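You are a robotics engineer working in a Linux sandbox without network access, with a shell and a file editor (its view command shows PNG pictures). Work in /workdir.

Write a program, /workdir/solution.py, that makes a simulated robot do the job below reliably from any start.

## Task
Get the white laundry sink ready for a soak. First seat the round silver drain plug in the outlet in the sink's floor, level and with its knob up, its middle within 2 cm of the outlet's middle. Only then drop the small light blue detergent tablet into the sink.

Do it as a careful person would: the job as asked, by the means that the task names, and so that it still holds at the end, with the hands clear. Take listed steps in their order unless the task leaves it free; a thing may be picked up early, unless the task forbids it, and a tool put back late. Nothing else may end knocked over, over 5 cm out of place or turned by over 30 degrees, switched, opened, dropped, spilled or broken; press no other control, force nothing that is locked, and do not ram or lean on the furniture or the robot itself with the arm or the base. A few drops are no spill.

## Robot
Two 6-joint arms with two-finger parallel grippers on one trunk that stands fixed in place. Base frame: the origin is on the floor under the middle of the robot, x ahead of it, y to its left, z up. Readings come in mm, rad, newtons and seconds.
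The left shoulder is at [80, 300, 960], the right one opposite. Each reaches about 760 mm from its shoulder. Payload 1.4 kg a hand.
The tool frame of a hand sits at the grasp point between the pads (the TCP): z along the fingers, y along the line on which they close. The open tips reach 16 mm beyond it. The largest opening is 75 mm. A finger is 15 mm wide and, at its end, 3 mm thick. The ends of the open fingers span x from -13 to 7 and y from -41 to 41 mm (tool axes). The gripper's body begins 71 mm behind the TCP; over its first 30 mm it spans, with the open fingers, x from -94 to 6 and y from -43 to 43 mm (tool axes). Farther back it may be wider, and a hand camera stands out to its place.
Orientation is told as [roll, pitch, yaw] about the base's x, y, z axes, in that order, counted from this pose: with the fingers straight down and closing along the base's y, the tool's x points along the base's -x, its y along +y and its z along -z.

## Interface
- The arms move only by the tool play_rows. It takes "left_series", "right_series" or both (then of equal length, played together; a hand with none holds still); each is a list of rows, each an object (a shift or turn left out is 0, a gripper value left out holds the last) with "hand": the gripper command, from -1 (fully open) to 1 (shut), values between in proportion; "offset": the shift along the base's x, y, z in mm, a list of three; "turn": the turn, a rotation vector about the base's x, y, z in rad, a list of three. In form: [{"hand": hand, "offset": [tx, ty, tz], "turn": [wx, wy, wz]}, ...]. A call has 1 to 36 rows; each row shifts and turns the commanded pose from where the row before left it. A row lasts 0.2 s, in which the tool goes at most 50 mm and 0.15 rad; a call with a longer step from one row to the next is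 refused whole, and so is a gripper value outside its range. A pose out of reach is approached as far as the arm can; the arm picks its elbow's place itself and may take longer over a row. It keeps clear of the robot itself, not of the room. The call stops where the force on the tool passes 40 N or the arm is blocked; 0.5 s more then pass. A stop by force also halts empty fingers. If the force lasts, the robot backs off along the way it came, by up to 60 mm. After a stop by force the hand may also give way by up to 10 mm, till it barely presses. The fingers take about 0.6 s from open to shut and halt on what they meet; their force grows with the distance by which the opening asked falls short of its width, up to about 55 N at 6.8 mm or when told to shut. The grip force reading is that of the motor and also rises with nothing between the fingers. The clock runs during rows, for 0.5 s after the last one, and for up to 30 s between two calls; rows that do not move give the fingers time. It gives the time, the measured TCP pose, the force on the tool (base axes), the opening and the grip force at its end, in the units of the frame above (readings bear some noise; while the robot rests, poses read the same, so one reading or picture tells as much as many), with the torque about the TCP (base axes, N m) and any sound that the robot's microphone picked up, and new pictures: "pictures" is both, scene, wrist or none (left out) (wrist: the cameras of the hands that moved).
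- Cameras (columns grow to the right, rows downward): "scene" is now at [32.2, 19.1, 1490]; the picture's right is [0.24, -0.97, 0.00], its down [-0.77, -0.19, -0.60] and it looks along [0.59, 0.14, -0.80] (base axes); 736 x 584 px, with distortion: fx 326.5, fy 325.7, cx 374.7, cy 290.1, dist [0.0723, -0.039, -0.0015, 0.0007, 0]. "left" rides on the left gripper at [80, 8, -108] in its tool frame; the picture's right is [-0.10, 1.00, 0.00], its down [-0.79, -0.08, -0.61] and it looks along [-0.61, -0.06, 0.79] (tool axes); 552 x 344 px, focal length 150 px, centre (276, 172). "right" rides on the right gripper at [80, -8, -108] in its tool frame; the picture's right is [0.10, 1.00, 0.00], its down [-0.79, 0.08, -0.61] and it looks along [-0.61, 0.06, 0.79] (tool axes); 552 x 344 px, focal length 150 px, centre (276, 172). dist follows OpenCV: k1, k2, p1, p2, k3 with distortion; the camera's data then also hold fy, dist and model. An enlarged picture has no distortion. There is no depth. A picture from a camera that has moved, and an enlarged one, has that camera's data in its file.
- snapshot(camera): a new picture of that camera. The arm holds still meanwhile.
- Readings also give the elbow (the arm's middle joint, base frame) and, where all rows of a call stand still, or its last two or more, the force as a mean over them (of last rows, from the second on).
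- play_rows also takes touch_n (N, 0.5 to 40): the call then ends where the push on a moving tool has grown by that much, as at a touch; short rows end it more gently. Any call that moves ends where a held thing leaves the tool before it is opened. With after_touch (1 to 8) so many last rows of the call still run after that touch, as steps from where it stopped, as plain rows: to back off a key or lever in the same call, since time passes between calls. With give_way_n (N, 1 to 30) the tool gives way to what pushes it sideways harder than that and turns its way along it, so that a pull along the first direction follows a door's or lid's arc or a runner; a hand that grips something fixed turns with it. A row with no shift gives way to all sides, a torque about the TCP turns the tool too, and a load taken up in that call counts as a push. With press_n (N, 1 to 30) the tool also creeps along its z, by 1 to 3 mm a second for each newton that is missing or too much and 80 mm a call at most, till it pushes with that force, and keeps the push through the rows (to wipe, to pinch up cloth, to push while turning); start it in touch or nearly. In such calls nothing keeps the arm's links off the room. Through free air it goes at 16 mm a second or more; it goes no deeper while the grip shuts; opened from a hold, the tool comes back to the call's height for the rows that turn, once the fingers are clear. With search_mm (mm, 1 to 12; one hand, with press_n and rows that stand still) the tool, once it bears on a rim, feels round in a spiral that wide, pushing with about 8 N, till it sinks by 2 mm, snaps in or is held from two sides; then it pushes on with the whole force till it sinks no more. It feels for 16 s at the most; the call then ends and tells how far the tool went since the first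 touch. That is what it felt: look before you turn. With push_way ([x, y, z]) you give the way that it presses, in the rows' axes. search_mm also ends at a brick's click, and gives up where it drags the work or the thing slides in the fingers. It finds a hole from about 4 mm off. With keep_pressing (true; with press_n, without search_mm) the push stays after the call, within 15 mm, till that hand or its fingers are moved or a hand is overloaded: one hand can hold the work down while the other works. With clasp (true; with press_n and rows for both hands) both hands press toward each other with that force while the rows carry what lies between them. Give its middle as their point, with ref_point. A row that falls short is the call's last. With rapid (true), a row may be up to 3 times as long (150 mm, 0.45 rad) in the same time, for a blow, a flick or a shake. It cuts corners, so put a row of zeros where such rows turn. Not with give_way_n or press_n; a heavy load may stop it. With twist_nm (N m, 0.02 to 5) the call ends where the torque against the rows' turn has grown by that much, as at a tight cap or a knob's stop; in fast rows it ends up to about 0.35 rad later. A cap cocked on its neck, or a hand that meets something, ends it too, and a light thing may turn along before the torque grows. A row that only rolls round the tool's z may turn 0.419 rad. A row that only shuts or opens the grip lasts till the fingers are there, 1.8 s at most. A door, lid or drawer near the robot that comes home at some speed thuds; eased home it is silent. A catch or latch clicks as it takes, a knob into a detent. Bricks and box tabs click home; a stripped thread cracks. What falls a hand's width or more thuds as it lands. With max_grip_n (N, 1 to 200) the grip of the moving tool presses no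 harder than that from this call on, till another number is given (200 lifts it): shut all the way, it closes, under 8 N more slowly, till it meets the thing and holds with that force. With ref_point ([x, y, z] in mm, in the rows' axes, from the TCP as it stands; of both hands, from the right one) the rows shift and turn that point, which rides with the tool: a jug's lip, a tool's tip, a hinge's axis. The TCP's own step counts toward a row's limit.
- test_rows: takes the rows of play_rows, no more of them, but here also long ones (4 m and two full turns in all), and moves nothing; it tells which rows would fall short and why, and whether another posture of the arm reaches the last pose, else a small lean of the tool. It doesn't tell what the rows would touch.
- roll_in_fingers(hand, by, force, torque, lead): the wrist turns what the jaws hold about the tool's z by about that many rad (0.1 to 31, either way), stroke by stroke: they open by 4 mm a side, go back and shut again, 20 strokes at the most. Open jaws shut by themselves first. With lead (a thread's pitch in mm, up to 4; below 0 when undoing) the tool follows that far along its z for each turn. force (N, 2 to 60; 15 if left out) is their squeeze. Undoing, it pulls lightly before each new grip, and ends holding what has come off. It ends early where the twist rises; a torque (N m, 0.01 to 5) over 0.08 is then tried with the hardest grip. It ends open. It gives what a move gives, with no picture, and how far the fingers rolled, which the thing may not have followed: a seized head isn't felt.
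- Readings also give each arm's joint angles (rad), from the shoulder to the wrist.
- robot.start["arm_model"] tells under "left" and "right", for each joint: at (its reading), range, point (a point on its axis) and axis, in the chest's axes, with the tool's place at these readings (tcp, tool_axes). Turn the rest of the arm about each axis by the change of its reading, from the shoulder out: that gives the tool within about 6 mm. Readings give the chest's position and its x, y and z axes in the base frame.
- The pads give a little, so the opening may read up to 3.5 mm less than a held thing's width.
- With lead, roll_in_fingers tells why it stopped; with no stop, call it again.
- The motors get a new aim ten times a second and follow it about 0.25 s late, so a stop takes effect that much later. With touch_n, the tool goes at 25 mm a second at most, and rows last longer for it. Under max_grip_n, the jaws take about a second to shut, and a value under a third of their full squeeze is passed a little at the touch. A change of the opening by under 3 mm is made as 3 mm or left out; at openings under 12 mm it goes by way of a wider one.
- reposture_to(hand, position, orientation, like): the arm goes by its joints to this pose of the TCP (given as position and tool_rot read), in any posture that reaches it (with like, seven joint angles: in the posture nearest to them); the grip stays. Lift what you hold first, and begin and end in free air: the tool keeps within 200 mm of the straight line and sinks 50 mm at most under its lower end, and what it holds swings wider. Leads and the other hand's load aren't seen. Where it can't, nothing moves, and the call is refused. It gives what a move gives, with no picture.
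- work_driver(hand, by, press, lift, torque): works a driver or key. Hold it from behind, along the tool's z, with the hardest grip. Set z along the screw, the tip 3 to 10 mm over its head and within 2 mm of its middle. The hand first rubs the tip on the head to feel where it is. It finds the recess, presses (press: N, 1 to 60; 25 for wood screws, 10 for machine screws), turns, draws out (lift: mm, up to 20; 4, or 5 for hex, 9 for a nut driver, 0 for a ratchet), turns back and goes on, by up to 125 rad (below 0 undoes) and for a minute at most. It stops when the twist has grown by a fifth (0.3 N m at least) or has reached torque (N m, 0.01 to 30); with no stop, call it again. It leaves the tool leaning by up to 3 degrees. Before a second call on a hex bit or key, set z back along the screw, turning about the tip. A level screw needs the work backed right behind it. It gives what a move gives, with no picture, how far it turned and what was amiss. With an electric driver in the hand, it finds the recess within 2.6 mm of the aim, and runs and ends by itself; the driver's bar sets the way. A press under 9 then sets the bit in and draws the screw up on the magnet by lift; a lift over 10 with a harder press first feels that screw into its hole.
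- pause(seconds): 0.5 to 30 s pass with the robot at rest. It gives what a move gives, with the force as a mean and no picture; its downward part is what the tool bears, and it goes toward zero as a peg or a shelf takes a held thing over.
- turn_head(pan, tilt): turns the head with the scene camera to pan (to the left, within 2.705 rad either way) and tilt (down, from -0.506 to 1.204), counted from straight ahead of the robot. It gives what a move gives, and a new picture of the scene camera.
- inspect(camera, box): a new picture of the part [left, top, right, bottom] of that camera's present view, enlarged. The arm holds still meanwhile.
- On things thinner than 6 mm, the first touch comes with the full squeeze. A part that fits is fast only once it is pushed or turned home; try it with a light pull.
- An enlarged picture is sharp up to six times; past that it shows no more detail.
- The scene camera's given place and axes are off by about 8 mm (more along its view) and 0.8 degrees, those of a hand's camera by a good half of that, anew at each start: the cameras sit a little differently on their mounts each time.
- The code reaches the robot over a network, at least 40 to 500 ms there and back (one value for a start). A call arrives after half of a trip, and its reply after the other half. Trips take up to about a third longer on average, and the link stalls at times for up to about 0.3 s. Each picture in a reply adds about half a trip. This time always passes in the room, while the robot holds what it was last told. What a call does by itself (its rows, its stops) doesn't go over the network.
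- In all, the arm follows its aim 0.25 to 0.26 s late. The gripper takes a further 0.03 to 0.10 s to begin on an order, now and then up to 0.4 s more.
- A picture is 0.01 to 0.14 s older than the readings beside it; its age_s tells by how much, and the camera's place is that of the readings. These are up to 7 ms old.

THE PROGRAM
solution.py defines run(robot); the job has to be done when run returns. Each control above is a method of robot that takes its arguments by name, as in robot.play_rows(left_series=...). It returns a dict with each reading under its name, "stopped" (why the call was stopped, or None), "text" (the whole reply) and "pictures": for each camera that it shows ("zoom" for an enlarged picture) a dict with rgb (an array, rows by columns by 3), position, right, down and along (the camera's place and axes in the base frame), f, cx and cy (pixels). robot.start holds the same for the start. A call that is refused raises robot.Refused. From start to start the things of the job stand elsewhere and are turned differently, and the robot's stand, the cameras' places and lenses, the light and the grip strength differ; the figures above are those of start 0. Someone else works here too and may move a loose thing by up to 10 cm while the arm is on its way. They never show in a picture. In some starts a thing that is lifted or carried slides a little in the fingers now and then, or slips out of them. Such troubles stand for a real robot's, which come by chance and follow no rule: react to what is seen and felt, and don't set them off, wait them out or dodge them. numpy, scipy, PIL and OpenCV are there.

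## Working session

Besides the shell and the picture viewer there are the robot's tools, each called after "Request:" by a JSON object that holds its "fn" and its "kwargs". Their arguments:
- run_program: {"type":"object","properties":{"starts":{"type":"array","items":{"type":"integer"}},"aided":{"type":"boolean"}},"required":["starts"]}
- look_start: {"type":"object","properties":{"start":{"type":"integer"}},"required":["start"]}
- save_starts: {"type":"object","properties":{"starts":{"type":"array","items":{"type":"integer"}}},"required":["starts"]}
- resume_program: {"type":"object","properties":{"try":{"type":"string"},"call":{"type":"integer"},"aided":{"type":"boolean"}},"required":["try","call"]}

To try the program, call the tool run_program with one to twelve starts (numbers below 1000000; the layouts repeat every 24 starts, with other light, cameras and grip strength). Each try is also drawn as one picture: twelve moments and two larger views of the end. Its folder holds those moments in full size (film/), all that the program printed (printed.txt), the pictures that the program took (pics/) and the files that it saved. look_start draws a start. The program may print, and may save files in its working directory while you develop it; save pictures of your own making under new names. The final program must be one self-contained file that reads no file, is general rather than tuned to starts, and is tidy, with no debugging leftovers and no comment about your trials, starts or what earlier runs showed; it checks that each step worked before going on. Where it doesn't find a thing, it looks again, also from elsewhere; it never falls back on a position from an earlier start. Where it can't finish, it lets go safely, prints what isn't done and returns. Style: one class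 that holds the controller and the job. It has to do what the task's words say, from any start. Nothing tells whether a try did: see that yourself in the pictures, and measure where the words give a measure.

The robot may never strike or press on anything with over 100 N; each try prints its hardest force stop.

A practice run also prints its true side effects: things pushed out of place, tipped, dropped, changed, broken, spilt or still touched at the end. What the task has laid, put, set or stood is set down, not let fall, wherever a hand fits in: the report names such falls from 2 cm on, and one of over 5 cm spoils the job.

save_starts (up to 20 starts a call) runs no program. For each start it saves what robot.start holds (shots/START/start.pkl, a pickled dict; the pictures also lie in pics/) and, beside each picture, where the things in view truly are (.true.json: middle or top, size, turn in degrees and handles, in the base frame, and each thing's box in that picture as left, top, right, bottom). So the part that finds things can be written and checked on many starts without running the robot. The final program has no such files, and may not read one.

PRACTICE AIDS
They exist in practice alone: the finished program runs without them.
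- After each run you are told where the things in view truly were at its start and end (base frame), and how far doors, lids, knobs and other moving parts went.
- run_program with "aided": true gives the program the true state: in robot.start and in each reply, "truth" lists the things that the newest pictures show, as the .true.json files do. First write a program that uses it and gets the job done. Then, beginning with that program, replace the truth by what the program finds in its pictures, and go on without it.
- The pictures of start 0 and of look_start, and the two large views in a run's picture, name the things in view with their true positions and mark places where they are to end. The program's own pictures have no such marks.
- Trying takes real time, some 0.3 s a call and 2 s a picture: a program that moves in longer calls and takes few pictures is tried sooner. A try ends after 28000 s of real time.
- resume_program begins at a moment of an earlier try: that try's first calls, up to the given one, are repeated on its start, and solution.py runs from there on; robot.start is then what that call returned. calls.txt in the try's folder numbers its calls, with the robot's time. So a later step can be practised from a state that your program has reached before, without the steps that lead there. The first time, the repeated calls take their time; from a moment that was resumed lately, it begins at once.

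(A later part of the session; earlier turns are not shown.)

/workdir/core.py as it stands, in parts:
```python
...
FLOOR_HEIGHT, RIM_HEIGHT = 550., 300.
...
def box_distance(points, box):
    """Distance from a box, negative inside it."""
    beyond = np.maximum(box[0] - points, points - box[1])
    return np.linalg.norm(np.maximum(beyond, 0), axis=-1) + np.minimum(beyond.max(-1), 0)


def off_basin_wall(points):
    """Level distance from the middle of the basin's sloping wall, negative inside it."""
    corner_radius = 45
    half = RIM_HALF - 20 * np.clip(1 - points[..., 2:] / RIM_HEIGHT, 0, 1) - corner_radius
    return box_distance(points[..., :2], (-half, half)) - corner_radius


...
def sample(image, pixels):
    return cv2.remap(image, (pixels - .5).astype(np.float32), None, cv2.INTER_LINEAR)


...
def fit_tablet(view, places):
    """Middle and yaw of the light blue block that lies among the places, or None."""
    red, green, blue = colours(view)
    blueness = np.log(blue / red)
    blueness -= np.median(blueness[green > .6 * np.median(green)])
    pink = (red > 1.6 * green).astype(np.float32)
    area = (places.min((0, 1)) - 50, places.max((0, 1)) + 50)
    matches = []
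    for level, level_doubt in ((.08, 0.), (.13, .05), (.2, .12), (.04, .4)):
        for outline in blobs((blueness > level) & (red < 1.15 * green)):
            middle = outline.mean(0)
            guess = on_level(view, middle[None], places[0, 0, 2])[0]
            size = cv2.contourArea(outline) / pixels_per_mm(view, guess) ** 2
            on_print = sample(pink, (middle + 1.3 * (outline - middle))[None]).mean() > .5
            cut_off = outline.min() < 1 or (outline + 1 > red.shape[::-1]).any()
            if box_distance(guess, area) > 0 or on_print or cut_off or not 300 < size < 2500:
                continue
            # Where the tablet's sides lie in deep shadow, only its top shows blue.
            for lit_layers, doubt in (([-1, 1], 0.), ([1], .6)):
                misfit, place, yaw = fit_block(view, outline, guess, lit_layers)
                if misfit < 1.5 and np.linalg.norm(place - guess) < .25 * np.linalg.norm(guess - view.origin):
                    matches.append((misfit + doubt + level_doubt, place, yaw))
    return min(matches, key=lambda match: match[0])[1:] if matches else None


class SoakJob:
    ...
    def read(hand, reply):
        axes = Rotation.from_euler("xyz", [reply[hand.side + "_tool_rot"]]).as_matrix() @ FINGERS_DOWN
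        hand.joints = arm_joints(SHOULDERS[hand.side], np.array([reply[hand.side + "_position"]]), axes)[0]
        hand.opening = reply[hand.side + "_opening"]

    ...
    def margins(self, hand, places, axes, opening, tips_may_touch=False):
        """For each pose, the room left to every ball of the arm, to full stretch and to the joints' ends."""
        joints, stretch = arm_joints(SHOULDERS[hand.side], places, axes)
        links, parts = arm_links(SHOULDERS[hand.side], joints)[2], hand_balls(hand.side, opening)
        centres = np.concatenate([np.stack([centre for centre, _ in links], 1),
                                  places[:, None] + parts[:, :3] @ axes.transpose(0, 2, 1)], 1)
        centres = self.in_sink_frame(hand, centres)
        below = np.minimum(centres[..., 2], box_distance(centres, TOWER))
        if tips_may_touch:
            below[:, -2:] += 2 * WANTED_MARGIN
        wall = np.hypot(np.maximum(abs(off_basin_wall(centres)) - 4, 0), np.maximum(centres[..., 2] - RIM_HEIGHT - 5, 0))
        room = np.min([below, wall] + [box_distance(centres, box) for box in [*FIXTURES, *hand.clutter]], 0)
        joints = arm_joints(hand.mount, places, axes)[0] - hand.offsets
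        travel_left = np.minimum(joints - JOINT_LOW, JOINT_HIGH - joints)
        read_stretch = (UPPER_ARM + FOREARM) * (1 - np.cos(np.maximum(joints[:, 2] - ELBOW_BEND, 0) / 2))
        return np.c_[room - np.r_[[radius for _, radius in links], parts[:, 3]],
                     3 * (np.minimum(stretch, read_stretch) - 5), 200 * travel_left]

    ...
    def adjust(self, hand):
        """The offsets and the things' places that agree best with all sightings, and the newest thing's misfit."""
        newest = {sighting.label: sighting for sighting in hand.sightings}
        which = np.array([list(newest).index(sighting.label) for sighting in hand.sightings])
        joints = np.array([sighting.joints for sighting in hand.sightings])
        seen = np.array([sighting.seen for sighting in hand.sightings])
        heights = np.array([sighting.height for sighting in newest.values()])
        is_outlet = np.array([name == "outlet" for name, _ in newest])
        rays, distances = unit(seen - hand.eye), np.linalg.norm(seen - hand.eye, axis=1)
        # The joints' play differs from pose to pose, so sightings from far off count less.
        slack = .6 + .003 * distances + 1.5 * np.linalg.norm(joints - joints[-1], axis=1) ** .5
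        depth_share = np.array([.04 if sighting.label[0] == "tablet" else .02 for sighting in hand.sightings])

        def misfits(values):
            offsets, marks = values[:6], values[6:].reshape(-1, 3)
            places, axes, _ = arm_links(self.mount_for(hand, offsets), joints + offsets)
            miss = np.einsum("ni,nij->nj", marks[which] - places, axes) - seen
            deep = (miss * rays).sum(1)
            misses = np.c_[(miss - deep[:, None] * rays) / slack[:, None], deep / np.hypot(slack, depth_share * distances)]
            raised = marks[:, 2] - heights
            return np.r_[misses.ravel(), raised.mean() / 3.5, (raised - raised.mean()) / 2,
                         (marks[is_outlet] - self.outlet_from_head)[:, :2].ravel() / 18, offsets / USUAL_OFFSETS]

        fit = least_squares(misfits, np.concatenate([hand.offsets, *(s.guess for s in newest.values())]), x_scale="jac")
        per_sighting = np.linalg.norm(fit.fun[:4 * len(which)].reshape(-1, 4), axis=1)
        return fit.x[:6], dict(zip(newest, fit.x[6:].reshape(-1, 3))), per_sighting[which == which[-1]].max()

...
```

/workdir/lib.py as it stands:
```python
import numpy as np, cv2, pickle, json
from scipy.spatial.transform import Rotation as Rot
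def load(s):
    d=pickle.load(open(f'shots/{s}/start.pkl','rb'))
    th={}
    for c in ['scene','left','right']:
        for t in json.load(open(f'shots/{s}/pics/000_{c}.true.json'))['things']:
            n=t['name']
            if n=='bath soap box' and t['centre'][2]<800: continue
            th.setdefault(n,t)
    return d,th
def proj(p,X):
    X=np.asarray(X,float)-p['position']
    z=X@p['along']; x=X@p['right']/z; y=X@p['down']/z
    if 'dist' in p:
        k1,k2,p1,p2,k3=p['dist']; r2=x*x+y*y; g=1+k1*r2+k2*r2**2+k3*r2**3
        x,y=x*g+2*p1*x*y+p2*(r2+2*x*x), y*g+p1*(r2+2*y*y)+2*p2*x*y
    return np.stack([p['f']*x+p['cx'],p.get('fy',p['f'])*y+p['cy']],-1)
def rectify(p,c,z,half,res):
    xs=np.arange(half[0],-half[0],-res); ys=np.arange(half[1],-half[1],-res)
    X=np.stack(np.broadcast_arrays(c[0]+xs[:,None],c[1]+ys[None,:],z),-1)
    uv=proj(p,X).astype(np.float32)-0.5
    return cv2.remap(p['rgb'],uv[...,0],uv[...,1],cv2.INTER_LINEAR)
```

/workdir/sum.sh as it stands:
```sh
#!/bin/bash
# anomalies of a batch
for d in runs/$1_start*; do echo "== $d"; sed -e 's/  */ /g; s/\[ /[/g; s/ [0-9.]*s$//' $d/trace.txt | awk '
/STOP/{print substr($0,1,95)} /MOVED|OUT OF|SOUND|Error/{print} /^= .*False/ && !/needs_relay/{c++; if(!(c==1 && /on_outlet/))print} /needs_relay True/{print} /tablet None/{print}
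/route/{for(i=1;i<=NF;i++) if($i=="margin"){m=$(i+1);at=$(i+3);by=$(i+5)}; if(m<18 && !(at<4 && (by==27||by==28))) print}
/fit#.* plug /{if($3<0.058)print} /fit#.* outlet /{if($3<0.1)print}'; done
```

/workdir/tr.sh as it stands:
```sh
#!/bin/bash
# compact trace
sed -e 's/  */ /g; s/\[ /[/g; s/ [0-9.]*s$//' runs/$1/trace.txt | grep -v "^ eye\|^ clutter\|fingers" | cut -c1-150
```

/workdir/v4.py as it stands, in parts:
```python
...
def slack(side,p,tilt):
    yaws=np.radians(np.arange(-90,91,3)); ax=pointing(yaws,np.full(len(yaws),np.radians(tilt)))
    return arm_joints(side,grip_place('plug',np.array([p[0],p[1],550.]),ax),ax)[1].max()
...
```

```bash
cd /workdir && python3 - <<'EOF'
s=open('core.py').read()
def rep(a,b,n=1):
    global s
    assert s.count(a)==n,(a,s.count(a))
    s=s.replace(a,b)
rep('''            on_print = sample(pink, (middle + 1.3 * (outline - middle))[None]).mean() > .5
            cut_off = outline.min() < 1 or (outline + 1 > red.shape[::-1]).any()
            if box_distance(guess, area) > 0 or on_print or cut_off or not 300 < size < 2500:
''','''            within, around = (middle + np.multiply.outer(scales, outline - middle) for scales in ([.3, .55, .8], [1.3]))
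            faint = sample(blueness, within).mean() - np.median(sample(blueness, around)) < .085
            on_print = sample(pink, around).mean() > .5
            cut_off = outline.min() < 1 or (outline + 1 > red.shape[::-1]).any()
            if faint or on_print or cut_off or box_distance(guess, area) > 0 or not 300 < size < 2500:
''')
rep('''        wall = np.hypot(np.maximum(abs(off_basin_wall(centres)) - 4, 0), np.maximum(centres[..., 2] - RIM_HEIGHT - 5, 0))
''','''        wall = np.hypot(*np.maximum([abs(off_basin_wall(centres)) - 4, centres[..., 2] - RIM_HEIGHT - 5], 0))
''')
rep('''            misses = np.c_[(miss - deep[:, None] * rays) / slack[:, None], deep / np.hypot(slack, depth_share * distances)]
''','''            misses = np.c_[(miss - deep[:, None] * rays) / slack[:, None], deep / depth_slack]
''')
rep('''for sighting in hand.sightings])

        def misfits''','''for sighting in hand.sightings])
        depth_slack = np.hypot(slack, depth_share * distances)

        def misfits''')
open('core.py','w').write(s)
EOF
python3 v15.py 2>&1 | tail; awk 'length>120{print FILENAME": "FNR": "length}' core.py; cat core.py tail.py > solution.py
```

```text
runs/006_start0 64 was False now [-1.  3.  0.]
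runs/006_start0 66 was False now [-0.  4.  2.]
runs/006_start0 69 was False now [ 1.  9. -1.]
runs/006_start0 71 worse [ 16.  16. -17.]
runs/006_start0 74 was False now [-1.  3.  0.]
runs/012_start0 20 was True now None
runs/012_start0 29 was False now [ 4. 11.  3.]
runs/009_start3 35 was False now [0. 7. 2.]
runs/017_start15 30 was True now None
[260. 542. 141.   0.]
```

Request:
{"fn": "run_program", "kwargs": {"starts": [106,118,100,114,96,99,111,112], "aided": true}}

```text
start 106: the program ran to its end; ended at 169 s after 81 calls; force stops 0; side effects: none; picture: runs/018_start106/film.png
truly, at the start (base frame, mm): plug middle [620.0, 1.0, 563.0], turned -173.0 degrees; laundry sink plug hole top [575.0, 150.0, 550.0], turned -90.0 degrees; detergent tablet middle [655.0, -336.0, 868.0], turned -48.0 degrees; laundry sink inside top [545.0, 150.0, 550.0], turned -90.0 degrees; bath soap box middle [560.0, -508.0, 875.0], turned -90.0 degrees; pink tower drawer middle [597.0, -380.0, 729.0], slid to 0.0 (shut 0.0, open 281.0); bath soap box middle [612.0, -281.0, 681.0], turned -91.0 degrees; bath soap box middle [610.0, -378.0, 681.0], turned -88.0 degrees; lantern switch middle [705.0, -310.0, 889.0], turned to -0.0 degrees (shut 0.0, open 50.0); bath soap box middle [678.0, -281.0, 681.0], turned -88.0 degrees; bath soap box middle [676.0, -377.0, 681.0], turned -90.0 degrees; emergency lantern middle [760.0, -310.0, 980.0], turned -90.0 degrees; green tower drawer middle [597.0, -380.0, 521.0], slid to 0.0 (shut 0.0, open 281.0)
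truly, at the end (base frame, mm): plug middle [574.0, 147.0, 564.0], turned -176.0 degrees; laundry sink plug hole top [575.0, 150.0, 550.0], turned -90.0 degrees; detergent tablet middle [508.0, -8.0, 558.0], turned -30.0 degrees; laundry sink inside top [545.0, 150.0, 550.0], turned -90.0 degrees; bath soap box middle [560.0, -508.0, 875.0], turned -90.0 degrees; pink tower drawer middle [597.0, -380.0, 729.0], slid to 0.0 (shut 0.0, open 281.0); lantern switch middle [705.0, -310.0, 889.0], turned to -0.0 degrees (shut 0.0, open 50.0); bath soap box middle [612.0, -281.0, 681.0], turned -91.0 degrees; bath soap box middle [610.0, -378.0, 681.0], turned -88.0 degrees; emergency lantern middle [760.0, -310.0, 980.0], turned -90.0 degrees; bath soap box middle [612.0, -474.0, 681.0], turned -91.0 degrees; tap spout middle [769.0, 150.0, 1130.0], turned to 0.0 degrees (shut 0.0, open 60.0)
truly, parts that move: pink tower drawer slides from 0 (shut) to 281 (open) mm: 0 at the start, 0 to 0 on the way, 0 at the end; lantern switch turns from 0 (shut) to 50 (open) degrees: -0 at the start, -0 to -0 on the way, -0 at the end; green tower drawer slides from 0 (shut) to 281 (open) mm: 0 at the start, 0 to 0 on the way, 0 at the end; hot tap turns from 0 (shut) to 85 (open) degrees: 0 at the start, 0 to 0 on the way, 0 at the end; tap spout turns from 0 (shut) to 60 (open) degrees: 0 at the start, 0 to 0 on the way, 0 at the end; cold tap turns from 0 (shut) to 85 (open) degrees: 0 at the start, 0 to 0 on the way, 0 at the end
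The plug is seated and the tablet lies in the sink.
t 168.8 stops 0 takes 3

start 118: the program ran to its end; ended at 108 s after 59 calls; force stops 0; side effects: none; picture: runs/018_start118/film.png
truly, at the start (base frame, mm): plug middle [405.0, -61.0, 563.0], turned 5.0 degrees; laundry sink plug hole top [575.0, 150.0, 550.0], turned -90.0 degrees; detergent tablet middle [532.0, -232.0, 868.0], turned 83.0 degrees; laundry sink inside top [545.0, 150.0, 550.0], turned -90.0 degrees; bath soap box middle [560.0, -504.0, 875.0], turned -90.0 degrees; pink tower drawer middle [597.0, -380.0, 729.0], slid to 0.0 (shut 0.0, open 281.0); bath soap box middle [612.0, -281.0, 681.0], turned -91.0 degrees; bath soap box middle [610.0, -378.0, 681.0], turned -88.0 degrees; lantern switch middle [705.0, -310.0, 889.0], turned to -0.0 degrees (shut 0.0, open 50.0); bath soap box middle [678.0, -281.0, 681.0], turned -88.0 degrees; bath soap box middle [676.0, -377.0, 681.0], turned -90.0 degrees; emergency lantern middle [760.0, -310.0, 980.0], turned -90.0 degrees; green tower drawer middle [597.0, -380.0, 521.0], slid to 0.0 (shut 0.0, open 281.0)
truly, at the end (base frame, mm): plug middle [572.0, 151.0, 564.0], turned 23.0 degrees; laundry sink plug hole top [575.0, 150.0, 550.0], turned -90.0 degrees; detergent tablet middle [504.0, -2.0, 558.0], turned 98.0 degrees; laundry sink inside top [545.0, 150.0, 550.0], turned -90.0 degrees; bath soap box middle [560.0, -504.0, 875.0], turned -90.0 degrees; pink tower drawer middle [597.0, -380.0, 729.0], slid to 0.0 (shut 0.0, open 281.0); lantern switch middle [705.0, -310.0, 889.0], turned to -0.0 degrees (shut 0.0, open 50.0); bath soap box middle [612.0, -281.0, 681.0], turned -91.0 degrees; bath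 soap box middle [610.0, -378.0, 681.0], turned -88.0 degrees; emergency lantern middle [760.0, -310.0, 980.0], turned -90.0 degrees; bath soap box middle [612.0, -474.0, 681.0], turned -91.0 degrees; tap spout middle [769.0, 150.0, 1130.0], turned to 0.0 degrees (shut 0.0, open 60.0)
truly, parts that move: pink tower drawer slides from 0 (shut) to 281 (open) mm: 0 at the start, 0 to 0 on the way, 0 at the end; lantern switch turns from 0 (shut) to 50 (open) degrees: -0 at the start, -0 to -0 on the way, -0 at the end; green tower drawer slides from 0 (shut) to 281 (open) mm: 0 at the start, 0 to 0 on the way, 0 at the end; hot tap turns from 0 (shut) to 85 (open) degrees: 0 at the start, 0 to 0 on the way, 0 at the end; tap spout turns from 0 (shut) to 60 (open) degrees: 0 at the start, 0 to 0 on the way, 0 at the end; cold tap turns from 0 (shut) to 85 (open) degrees: 0 at the start, 0 to 0 on the way, 0 at the end
The plug is seated and the tablet lies in the sink.
t 108.2 stops 0 takes 2

start 100: the program ran to its end; ended at 109 s after 59 calls; force stops 0; side effects: none; picture: runs/018_start100/film.png
truly, at the start (base frame, mm): plug middle [588.0, 73.0, 563.0], turned 66.0 degrees; laundry sink plug hole top [625.0, 150.0, 550.0], turned -90.0 degrees; detergent tablet middle [633.0, -241.0, 868.0], turned -25.0 degrees; laundry sink inside top [595.0, 150.0, 550.0], turned -90.0 degrees; pink tower drawer middle [647.0, -380.0, 729.0], slid to 0.0 (shut 0.0, open 281.0); bath soap box middle [610.0, -530.0, 875.0], turned -90.0 degrees; bath soap box middle [662.0, -281.0, 681.0], turned -91.0 degrees; lantern switch middle [755.0, -310.0, 889.0], turned to -0.0 degrees (shut 0.0, open 50.0); emergency lantern middle [810.0, -310.0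, 980.0], turned -90.0 degrees; bath soap box middle [794.0, -283.0, 681.0], turned -89.0 degrees; green tower drawer middle [647.0, -380.0, 521.0], slid to 0.0 (shut 0.0, open 281.0)
truly, at the end (base frame, mm): plug middle [623.0, 150.0, 564.0], turned 66.0 degrees; laundry sink plug hole top [625.0, 150.0, 550.0], turned -90.0 degrees; detergent tablet middle [557.0, -3.0, 558.0], turned 1.0 degrees; laundry sink inside top [595.0, 150.0, 550.0], turned -90.0 degrees; bath soap box middle [610.0, -530.0, 875.0], turned -90.0 degrees; pink tower drawer middle [647.0, -380.0, 729.0], slid to 0.0 (shut 0.0, open 281.0); lantern switch middle [755.0, -310.0, 889.0], turned to -0.0 degrees (shut 0.0, open 50.0); bath soap box middle [662.0, -281.0, 681.0], turned -91.0 degrees; bath soap box middle [660.0, -378.0, 681.0], turned -88.0 degrees; bath soap box middle [728.0, -281.0, 681.0], turned -88.0 degrees; emergency lantern middle [810.0, -310.0, 980.0], turned -90.0 degrees; bath soap box middle [726.0, -377.0, 681.0], turned -90.0 degrees
truly, parts that move: pink tower drawer slides from 0 (shut) to 281 (open) mm: 0 at the start, 0 to 0 on the way, 0 at the end; lantern switch turns from 0 (shut) to 50 (open) degrees: -0 at the start, -0 to -0 on the way, -0 at the end; green tower drawer slides from 0 (shut) to 281 (open) mm: 0 at the start, 0 to 0 on the way, 0 at the end; hot tap turns from 0 (shut) to 85 (open) degrees: 0 at the start, 0 to 0 on the way, 0 at the end; tap spout turns from 0 (shut) to 60 (open) degrees: 0 at the start, 0 to 0 on the way, 0 at the end; cold tap turns from 0 (shut) to 85 (open) degrees: 0 at the start, 0 to 0 on the way, 0 at the end
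The plug is seated and the tablet lies in the sink.
t 108.6 stops 0 takes 2

start 114: the program ran to its end; ended at 127 s after 64 calls; force stops 0; side effects: none; picture: runs/018_start114/film.png
truly, at the start (base frame, mm): plug middle [607.0, 57.0, 563.0], turned 83.0 degrees; laundry sink plug hole top [575.0, 150.0, 550.0], turned -90.0 degrees; detergent tablet middle [598.0, -243.0, 868.0], turned 29.0 degrees; laundry sink inside top [545.0, 150.0, 550.0], turned -90.0 degrees; bath soap box middle [560.0, -480.0, 875.0], turned -90.0 degrees; pink tower drawer middle [597.0, -380.0, 729.0], slid to 0.0 (shut 0.0, open 281.0); bath soap box middle [612.0, -281.0, 681.0], turned -91.0 degrees; bath soap box middle [610.0, -378.0, 681.0], turned -88.0 degrees; lantern switch middle [705.0, -310.0, 889.0], turned to -0.0 degrees (shut 0.0, open 50.0); bath soap box middle [678.0, -281.0, 681.0], turned -88.0 degrees; bath soap box middle [676.0, -377.0, 681.0], turned -90.0 degrees; emergency lantern middle [760.0, -310.0, 980.0], turned -90.0 degrees; green tower drawer middle [597.0, -380.0, 521.0], slid to 0.0 (shut 0.0, open 281.0)
truly, at the end (base frame, mm): plug middle [575.0, 148.0, 565.0], turned 83.0 degrees; laundry sink plug hole top [575.0, 150.0, 550.0], turned -90.0 degrees; detergent tablet middle [481.0, 13.0, 558.0], turned 31.0 degrees; laundry sink inside top [545.0, 150.0, 550.0], turned -90.0 degrees; bath soap box middle [560.0, -480.0, 875.0], turned -90.0 degrees; pink tower drawer middle [597.0, -380.0, 729.0], slid to 0.0 (shut 0.0, open 281.0); lantern switch middle [705.0, -310.0, 889.0], turned to -0.0 degrees (shut 0.0, open 50.0); bath soap box middle [612.0, -281.0, 681.0], turned -91.0 degrees; bath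 soap box middle [610.0, -378.0, 681.0], turned -88.0 degrees; emergency lantern middle [760.0, -310.0, 980.0], turned -90.0 degrees; bath soap box middle [612.0, -474.0, 681.0], turned -91.0 degrees; tap spout middle [769.0, 150.0, 1130.0], turned to 0.0 degrees (shut 0.0, open 60.0)
truly, parts that move: pink tower drawer slides from 0 (shut) to 281 (open) mm: 0 at the start, 0 to 0 on the way, 0 at the end; lantern switch turns from 0 (shut) to 50 (open) degrees: -0 at the start, -0 to -0 on the way, -0 at the end; green tower drawer slides from 0 (shut) to 281 (open) mm: 0 at the start, 0 to 0 on the way, 0 at the end; hot tap turns from 0 (shut) to 85 (open) degrees: 0 at the start, 0 to 0 on the way, 0 at the end; tap spout turns from 0 (shut) to 60 (open) degrees: 0 at the start, 0 to 0 on the way, 0 at the end; cold tap turns from 0 (shut) to 85 (open) degrees: 0 at the start, 0 to 0 on the way, 0 at the end
The plug is seated and the tablet lies in the sink.
t 126.7 stops 0 takes 2

start 96: the program ran to its end; ended at 105 s after 58 calls; force stops 0; side effects: none; picture: runs/018_start96/film.png
truly, at the start (base frame, mm): plug middle [463.0, 156.0, 563.0], turned 155.0 degrees; laundry sink plug hole top [575.0, 200.0, 550.0], turned -90.0 degrees; detergent tablet middle [581.0, -209.0, 868.0], turned 44.0 degrees; laundry sink inside top [545.0, 200.0, 550.0], turned -90.0 degrees; bath soap box middle [560.0, -453.0, 875.0], turned -90.0 degrees; pink tower drawer middle [597.0, -330.0, 729.0], slid to 0.0 (shut 0.0, open 281.0); bath soap box middle [610.0, -328.0, 681.0], turned -88.0 degrees; bath soap box middle [612.0, -231.0, 681.0], turned -91.0 degrees; lantern switch middle [705.0, -260.0, 889.0], turned to -0.0 degrees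 (shut 0.0, open 50.0); bath soap box middle [612.0, -424.0, 681.0], turned -91.0 degrees; bath soap box middle [676.0, -327.0, 681.0], turned -90.0 degrees; bath soap box middle [678.0, -231.0, 681.0], turned -88.0 degrees; bath soap box middle [676.0, -424.0, 681.0], turned -93.0 degrees; emergency lantern middle [760.0, -260.0, 980.0], turned -90.0 degrees; green tower drawer middle [597.0, -330.0, 521.0], slid to 0.0 (shut 0.0, open 281.0); emergency lantern cord middle [833.0, -396.0, 928.0]
truly, at the end (base frame, mm): plug middle [573.0, 200.0, 564.0], turned 152.0 degrees; laundry sink plug hole top [575.0, 200.0, 550.0], turned -90.0 degrees; detergent tablet middle [484.0, 101.0, 558.0], turned 45.0 degrees; laundry sink inside top [545.0, 200.0, 550.0], turned -90.0 degrees; bath soap box middle [560.0, -453.0, 875.0], turned -90.0 degrees; pink tower drawer middle [597.0, -330.0, 729.0], slid to 0.0 (shut 0.0, open 281.0); lantern switch middle [705.0, -260.0, 889.0], turned to -0.0 degrees (shut 0.0, open 50.0); bath soap box middle [610.0, -328.0, 681.0], turned -88.0 degrees; bath soap box middle [612.0, -231.0, 681.0], turned -91.0 degrees; bath soap box middle [612.0, -424.0, 681.0], turned -91.0 degrees; emergency lantern middle [760.0, -260.0, 980.0], turned -90.0 degrees; tap spout middle [769.0, 200.0, 1130.0], turned to 0.0 degrees (shut 0.0, open 60.0); hot tap middle [847.0, 264.0, 931.0], turned to 0.0 degrees (shut 0.0, open 85.0)
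truly, parts that move: pink tower drawer slides from 0 (shut) to 281 (open) mm: 0 at the start, 0 to 0 on the way, 0 at the end; lantern switch turns from 0 (shut) to 50 (open) degrees: -0 at the start, -0 to -0 on the way, -0 at the end; green tower drawer slides from 0 (shut) to 281 (open) mm: 0 at the start, 0 to 0 on the way, 0 at the end; tap spout turns from 0 (shut) to 60 (open) degrees: 0 at the start, 0 to 0 on the way, 0 at the end; cold tap turns from 0 (shut) to 85 (open) degrees: 0 at the start, 0 to 0 on the way, 0 at the end; hot tap turns from 0 (shut) to 85 (open) degrees: 0 at the start, 0 to 0 on the way, 0 at the end
The plug is seated and the tablet lies in the sink.
t 105.3 stops 0 takes 2

start 99: the program ran to its end; ended at 118 s after 72 calls; force stops 0; side effects: none; picture: runs/018_start99/film.png
truly, at the start (base frame, mm): plug middle [671.0, 119.0, 563.0], turned -21.0 degrees; laundry sink plug hole top [625.0, 150.0, 550.0], turned -90.0 degrees; detergent tablet middle [618.0, -286.0, 868.0], turned -61.0 degrees; laundry sink inside top [595.0, 150.0, 550.0], turned -90.0 degrees; pink tower drawer middle [647.0, -380.0, 729.0], slid to 0.0 (shut 0.0, open 281.0); bath soap box middle [683.0, -450.0, 875.0], turned -90.0 degrees; bath soap box middle [662.0, -281.0, 681.0], turned -91.0 degrees; lantern switch middle [755.0, -310.0, 889.0], turned to -0.0 degrees (shut 0.0, open 50.0); emergency lantern middle [810.0, -310.0, 980.0], turned -90.0 degrees; bath soap box middle [794.0, -283.0, 681.0], turned -89.0 degrees; green tower drawer middle [647.0, -380.0, 521.0], slid to 0.0 (shut 0.0, open 281.0)
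truly, at the end (base frame, mm): plug middle [624.0, 150.0, 565.0], turned -21.0 degrees; laundry sink plug hole top [625.0, 150.0, 550.0], turned -90.0 degrees; detergent tablet middle [556.0, -55.0, 558.0], turned 9.0 degrees; laundry sink inside top [595.0, 150.0, 550.0], turned -90.0 degrees; pink tower drawer middle [647.0, -380.0, 729.0], slid to 0.0 (shut 0.0, open 281.0); bath soap box middle [683.0, -450.0, 875.0], turned -90.0 degrees; bath soap box middle [662.0, -281.0, 681.0], turned -91.0 degrees; lantern switch middle [755.0, -310.0, 889.0], turned to -0.0 degrees (shut 0.0, open 50.0); bath soap box middle [660.0, -378.0, 681.0], turned -88.0 degrees; bath soap box middle [728.0, -281.0, 681.0], turned -88.0 degrees; emergency lantern middle [810.0, -310.0, 980.0], turned -90.0 degrees
truly, parts that move: pink tower drawer slides from 0 (shut) to 281 (open) mm: 0 at the start, 0 to 0 on the way, 0 at the end; lantern switch turns from 0 (shut) to 50 (open) degrees: -0 at the start, -0 to -0 on the way, -0 at the end; green tower drawer slides from 0 (shut) to 281 (open) mm: 0 at the start, 0 to 0 on the way, 0 at the end; hot tap turns from 0 (shut) to 85 (open) degrees: 0 at the start, 0 to 0 on the way, 0 at the end; tap spout turns from 0 (shut) to 60 (open) degrees: 0 at the start, 0 to 0 on the way, 0 at the end; cold tap turns from 0 (shut) to 85 (open) degrees: 0 at the start, 0 to 0 on the way, 0 at the end
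The plug is seated and the tablet lies in the sink.
t 117.7 stops 0 takes 3

start 111: the program ran to its end; ended at 150 s after 68 calls; force stops 0; side effects: none; picture: runs/018_start111/film.png
truly, at the start (base frame, mm): plug middle [630.0, 52.0, 563.0], turned 153.0 degrees; laundry sink plug hole top [575.0, 200.0, 550.0], turned -90.0 degrees; detergent tablet middle [536.0, -242.0, 868.0], turned 36.0 degrees; laundry sink inside top [545.0, 200.0, 550.0], turned -90.0 degrees; bath soap box middle [525.0, -400.0, 875.0], turned -90.0 degrees; pink tower drawer middle [597.0, -330.0, 729.0], slid to 0.0 (shut 0.0, open 281.0); bath soap box middle [610.0, -328.0, 681.0], turned -88.0 degrees; bath soap box middle [612.0, -231.0, 681.0], turned -91.0 degrees; lantern switch middle [705.0, -260.0, 889.0], turned to -0.0 degrees (shut 0.0, open 50.0); bath soap box middle [676.0, -327.0, 681.0], turned -90.0 degrees; bath soap box middle [678.0, -231.0, 681.0], turned -88.0 degrees; bath soap box middle [676.0, -424.0, 681.0], turned -93.0 degrees; emergency lantern middle [760.0, -260.0, 980.0], turned -90.0 degrees; green tower drawer middle [597.0, -330.0, 521.0], slid to 0.0 (shut 0.0, open 281.0); emergency lantern cord middle [833.0, -396.0, 928.0]
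truly, at the end (base frame, mm): plug middle [580.0, 197.0, 563.0], turned 149.0 degrees; laundry sink plug hole top [575.0, 200.0, 550.0], turned -90.0 degrees; detergent tablet middle [484.0, 101.0, 558.0], turned 46.0 degrees; laundry sink inside top [545.0, 200.0, 550.0], turned -90.0 degrees; bath soap box middle [525.0, -400.0, 875.0], turned -90.0 degrees; pink tower drawer middle [597.0, -330.0, 729.0], slid to 0.0 (shut 0.0, open 281.0); lantern switch middle [705.0, -260.0, 889.0], turned to -0.0 degrees (shut 0.0, open 50.0); bath soap box middle [610.0, -328.0, 681.0], turned -88.0 degrees; bath soap box middle [612.0, -231.0, 681.0], turned -91.0 degrees; bath soap box middle [612.0, -424.0, 681.0], turned -91.0 degrees; emergency lantern middle [760.0, -260.0, 980.0], turned -90.0 degrees; tap spout middle [769.0, 200.0, 1130.0], turned to 0.0 degrees (shut 0.0, open 60.0); green tower drawer middle [597.0, -330.0, 521.0], slid to 0.0 (shut 0.0, open 281.0); emergency lantern cord middle [833.0, -396.0, 928.0]
truly, parts that move: pink tower drawer slides from 0 (shut) to 281 (open) mm: 0 at the start, 0 to 0 on the way, 0 at the end; lantern switch turns from 0 (shut) to 50 (open) degrees: -0 at the start, -0 to -0 on the way, -0 at the end; green tower drawer slides from 0 (shut) to 281 (open) mm: 0 at the start, 0 to 0 on the way, 0 at the end; hot tap turns from 0 (shut) to 85 (open) degrees: 0 at the start, 0 to 0 on the way, 0 at the end; tap spout turns from 0 (shut) to 60 (open) degrees: 0 at the start, 0 to 0 on the way, 0 at the end; cold tap turns from 0 (shut) to 85 (open) degrees: 0 at the start, 0 to 0 on the way, 0 at the end
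The plug is seated and the tablet lies in the sink.
t 149.0 stops 0 takes 3

start 112: the program ran to its end; ended at 109 s after 60 calls; force stops 0; side effects: none; picture: runs/018_start112/film.png
truly, at the start (base frame, mm): plug middle [587.0, -47.0, 563.0], turned 128.0 degrees; laundry sink plug hole top [575.0, 150.0, 550.0], turned -90.0 degrees; detergent tablet middle [533.0, -226.0, 868.0], turned 132.0 degrees; laundry sink inside top [545.0, 150.0, 550.0], turned -90.0 degrees; bath soap box middle [560.0, -415.0, 875.0], turned -90.0 degrees; pink tower drawer middle [597.0, -380.0, 729.0], slid to 0.0 (shut 0.0, open 281.0); bath soap box middle [612.0, -281.0, 681.0], turned -91.0 degrees; bath soap box middle [610.0, -378.0, 681.0], turned -88.0 degrees; lantern switch middle [705.0, -310.0, 889.0], turned to -0.0 degrees (shut 0.0, open 50.0); bath soap box middle [678.0, -281.0, 681.0], turned -88.0 degrees; bath soap box middle [676.0, -377.0, 681.0], turned -90.0 degrees; emergency lantern middle [760.0, -310.0, 980.0], turned -90.0 degrees; green tower drawer middle [597.0, -380.0, 521.0], slid to 0.0 (shut 0.0, open 281.0)
truly, at the end (base frame, mm): plug middle [574.0, 147.0, 564.0], turned 128.0 degrees; laundry sink plug hole top [575.0, 150.0, 550.0], turned -90.0 degrees; detergent tablet middle [510.0, -5.0, 558.0], turned 161.0 degrees; laundry sink inside top [545.0, 150.0, 550.0], turned -90.0 degrees; bath soap box middle [560.0, -415.0, 875.0], turned -90.0 degrees; pink tower drawer middle [597.0, -380.0, 729.0], slid to 0.0 (shut 0.0, open 281.0); lantern switch middle [705.0, -310.0, 889.0], turned to -0.0 degrees (shut 0.0, open 50.0); bath soap box middle [612.0, -281.0, 681.0], turned -91.0 degrees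; bath soap box middle [610.0, -378.0, 681.0], turned -88.0 degrees; emergency lantern middle [760.0, -310.0, 980.0], turned -90.0 degrees; bath soap box middle [612.0, -474.0, 681.0], turned -91.0 degrees; tap spout middle [769.0, 150.0, 1130.0], turned to 0.0 degrees (shut 0.0, open 60.0)
truly, parts that move: pink tower drawer slides from 0 (shut) to 281 (open) mm: 0 at the start, 0 to 0 on the way, 0 at the end; lantern switch turns from 0 (shut) to 50 (open) degrees: -0 at the start, -0 to -0 on the way, -0 at the end; green tower drawer slides from 0 (shut) to 281 (open) mm: 0 at the start, 0 to 0 on the way, 0 at the end; hot tap turns from 0 (shut) to 85 (open) degrees: 0 at the start, 0 to 0 on the way, 0 at the end; tap spout turns from 0 (shut) to 60 (open) degrees: 0 at the start, 0 to 0 on the way, 0 at the end; cold tap turns from 0 (shut) to 85 (open) degrees: 0 at the start, 0 to 0 on the way, 0 at the end; blue tower drawer slides from 0 (shut) to 281 (open) mm: 0 at the start, 0 to 0 on the way, 0 at the end
The plug is seated and the tablet lies in the sink.
t 109.1 stops 0 takes 2
```

```bash
cd /workdir && ./sum.sh 018
```

```text
== runs/018_start100
== runs/018_start106
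t=38 route left [607.7 -6.7 607.2] [-30. 54.] margin 7 at 0 by 29 end 38 by 29 len 26
= plug_is_on_outlet False
= plug_is_on_outlet False
== runs/018_start111
 fit#10 plug 0.013 [-33. -69.3 5.2]
= take False
= move_plug False
= plug_is_on_outlet False
t=56 route left [677.1 119.4 608.6] [-12. 55.5] margin 4 at 0 by 15 end 34 by 15 len 32
== runs/018_start112
== runs/018_start114
== runs/018_start118
== runs/018_start96
== runs/018_start99
 fit#22 tablet None
= take False
t=79 route right [603. -353.8 906.3] [-64. 42.5] margin 16 at 0 by 29 end 31 by 27 len 46
```

```bash
cd /workdir && for d in runs/01[3-8]_start*; do s=${d##*start}; tail -1 $d/trace.txt | python3 -c "
import sys,ast
from lib import *
p=ast.literal_eval(sys.stdin.read()[11:]); d,th=load($s%24); o=np.array(th['laundry sink plug hole']['top'])
print('%3d %3d t%d %d-%d'%(*(np.array(p['centre'])-o)[:2],p['tilt'],*p['foot_top_z']))"; done | sort -k3,3 | paste - - - - - -; ./tr.sh 018_start106 | sed -n '/= take True/,/= plug_is_on_outlet/p' | head -24 | cut -c1-100; ./tr.sh 018_start111 | sed -n '/= take False/,/= take True/p' | tail -19 | cut -c1-110
```

```text
  1  -1 t0 550-578	  1  -2 t0 551-578	  2  -3 t0 552-580	  5  -3 t0 550-577	  5  -3 t0 550-577	 -1   0 t0 551-578
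 -1  -1 t0 551-579	 -1  -1 t0 552-579	 -1  -3 t0 550-578	 -2   3 t0 551-579	 -3   1 t0 552-579	 -8   2 t0 550-577
  0  -2 t1 551-579	  2  -4 t1 550-578	  3   1 t1 550-580	 -1  -1 t1 551-579	 -1  -2 t1 550-579	 -1  -2 t1 551-579
 -1  -3 t1 550-578	 -1  -3 t1 550-579	 -2   0 t1 550-578	 -2   0 t1 550-579	 -2   0 t1 550-579	 -3   1 t1 550-578
 -3   1 t1 550-579	 -3  -1 t1 551-579	 -3  -2 t1 551-579	 -3  -3 t1 550-578	 -4   1 t1 551-579	 -5   2 t1 550-578
  2  -4 t2 550-580					
= take True
t=42 route left [565.1 148. 606.9] [-30. 54.2] margin 34 at 0 by 29 end 38 by 15 len 161
 moved True miss [0.7 -3.6 4.9] [-0.3 0.2 -0.2]
 moved True miss [5. -1.7 12.5] [-0.5 -0.8 0.2]
 moved True miss [1. -0.2 1.7] [-0.1 -0.4 -0. ]
 moved True miss [4.1 -1.2 5.4] [-0.2 -0.9 -0.4]
 moved True miss [-9.7 2.8 -18.6] [0.7 1.7 0.3]
 grip 43.9
 moved True miss [5.6 -1.3 4.5] [-0.3 -1.3 0.1]
 fit#11 plug 0.069 [-0. -6.2 -1.9]
 note plug 1 err [-0.2 -5.7 -1.5] last [-0.3 0.2 0.3] off [0.1 0.1 -0.2 -5.7 -4. 1. ]
= move_plug True
= plug_is_on_outlet False
= take True
t=88 route left [569.1 143. 605.8] [-0. 30.4] margin 36 at 0 by 27 end 41 by 27 len 7
 moved True miss [0.8 -2.2 0.8] [-0.2 0.2 -0.2]
 moved True miss [6. -2.5 13.3] [-0.5 -1. -0. ]
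 moved True miss [3.5 -0.9 4. ] [-0.5 -1.1 0.1]
 moved True miss [0.4 -0.1 -1.5] [-0. -0.1 0.1]
 moved True miss [1.2 -0.5 4.6] [0.2 0.5 0.1]
 moved True miss [-11.1 4.3 -20. ] [0.7 1.3 -0.3]
 grip 44.2
 moved True miss [5.8 -1.4 2.3] [-0.3 -0.8 0.1]
 fit#16 plug 0.091 [-3.5 -4.3 1.6]
= plug_needs_relay False
t=34 route left [675.6 124.7 655.2] [-12. 54.] margin 68 at 72 by 12 end 72 by 28 len 328
 moved True miss [2.8 3. 11.5] [-0.6 -0.9 0.6]
 fit#13 plug 0.068 [2.6 -5.1 0.2]
 note plug 1 err [2.3 -4.4 0.5] last [-0.1 0.2 -0.1] off [0.1 0.2 -0.1 -3.1 -0.5 -0.3]
t=43 route left [676.6 120.7 610.8] [-12. 55.5] margin 36 at 149 by 15 end 36 by 15 len 57
 moved True miss [-0. -0.1 -2.1] [0.1 0.5 -0.2]
 fit#14 plug 0.066 [3.3 -5.8 -0. ]
 note plug 1 err [2.7 -5.6 0.3] last [-0.7 0.5 0.2] off [0.1 0.2 -0.2 -3.1 -0.7 -0.4]
 final margin 6.0 by 15 slack 7.5
 moved True miss [4.4 -1.5 4.1] [-0.5 -1.1 -0.2]
 moved True miss [-1.1 0.4 -3.2] [0. 0.1 -0.1]
 moved True miss [-2. 0. -3.7] [0.1 0.1 -0.1]
 grip 19.9
t=56 route left [677.1 119.4 608.6] [-12. 55.5] margin 4 at 0 by 15 end 34 by 15 len 32
 moved True miss [-7.7 2.4 -13.2] [0.6 1.5 0.1]
t=58 route left [677.1 119.4 608.6] [-12. 55.5] margin 25 at 0 by 15 end 34 by 15 len 15
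 moved True miss [-4.4 1.2 -6.2] [0.4 0.9 -0. ]
= take True
```

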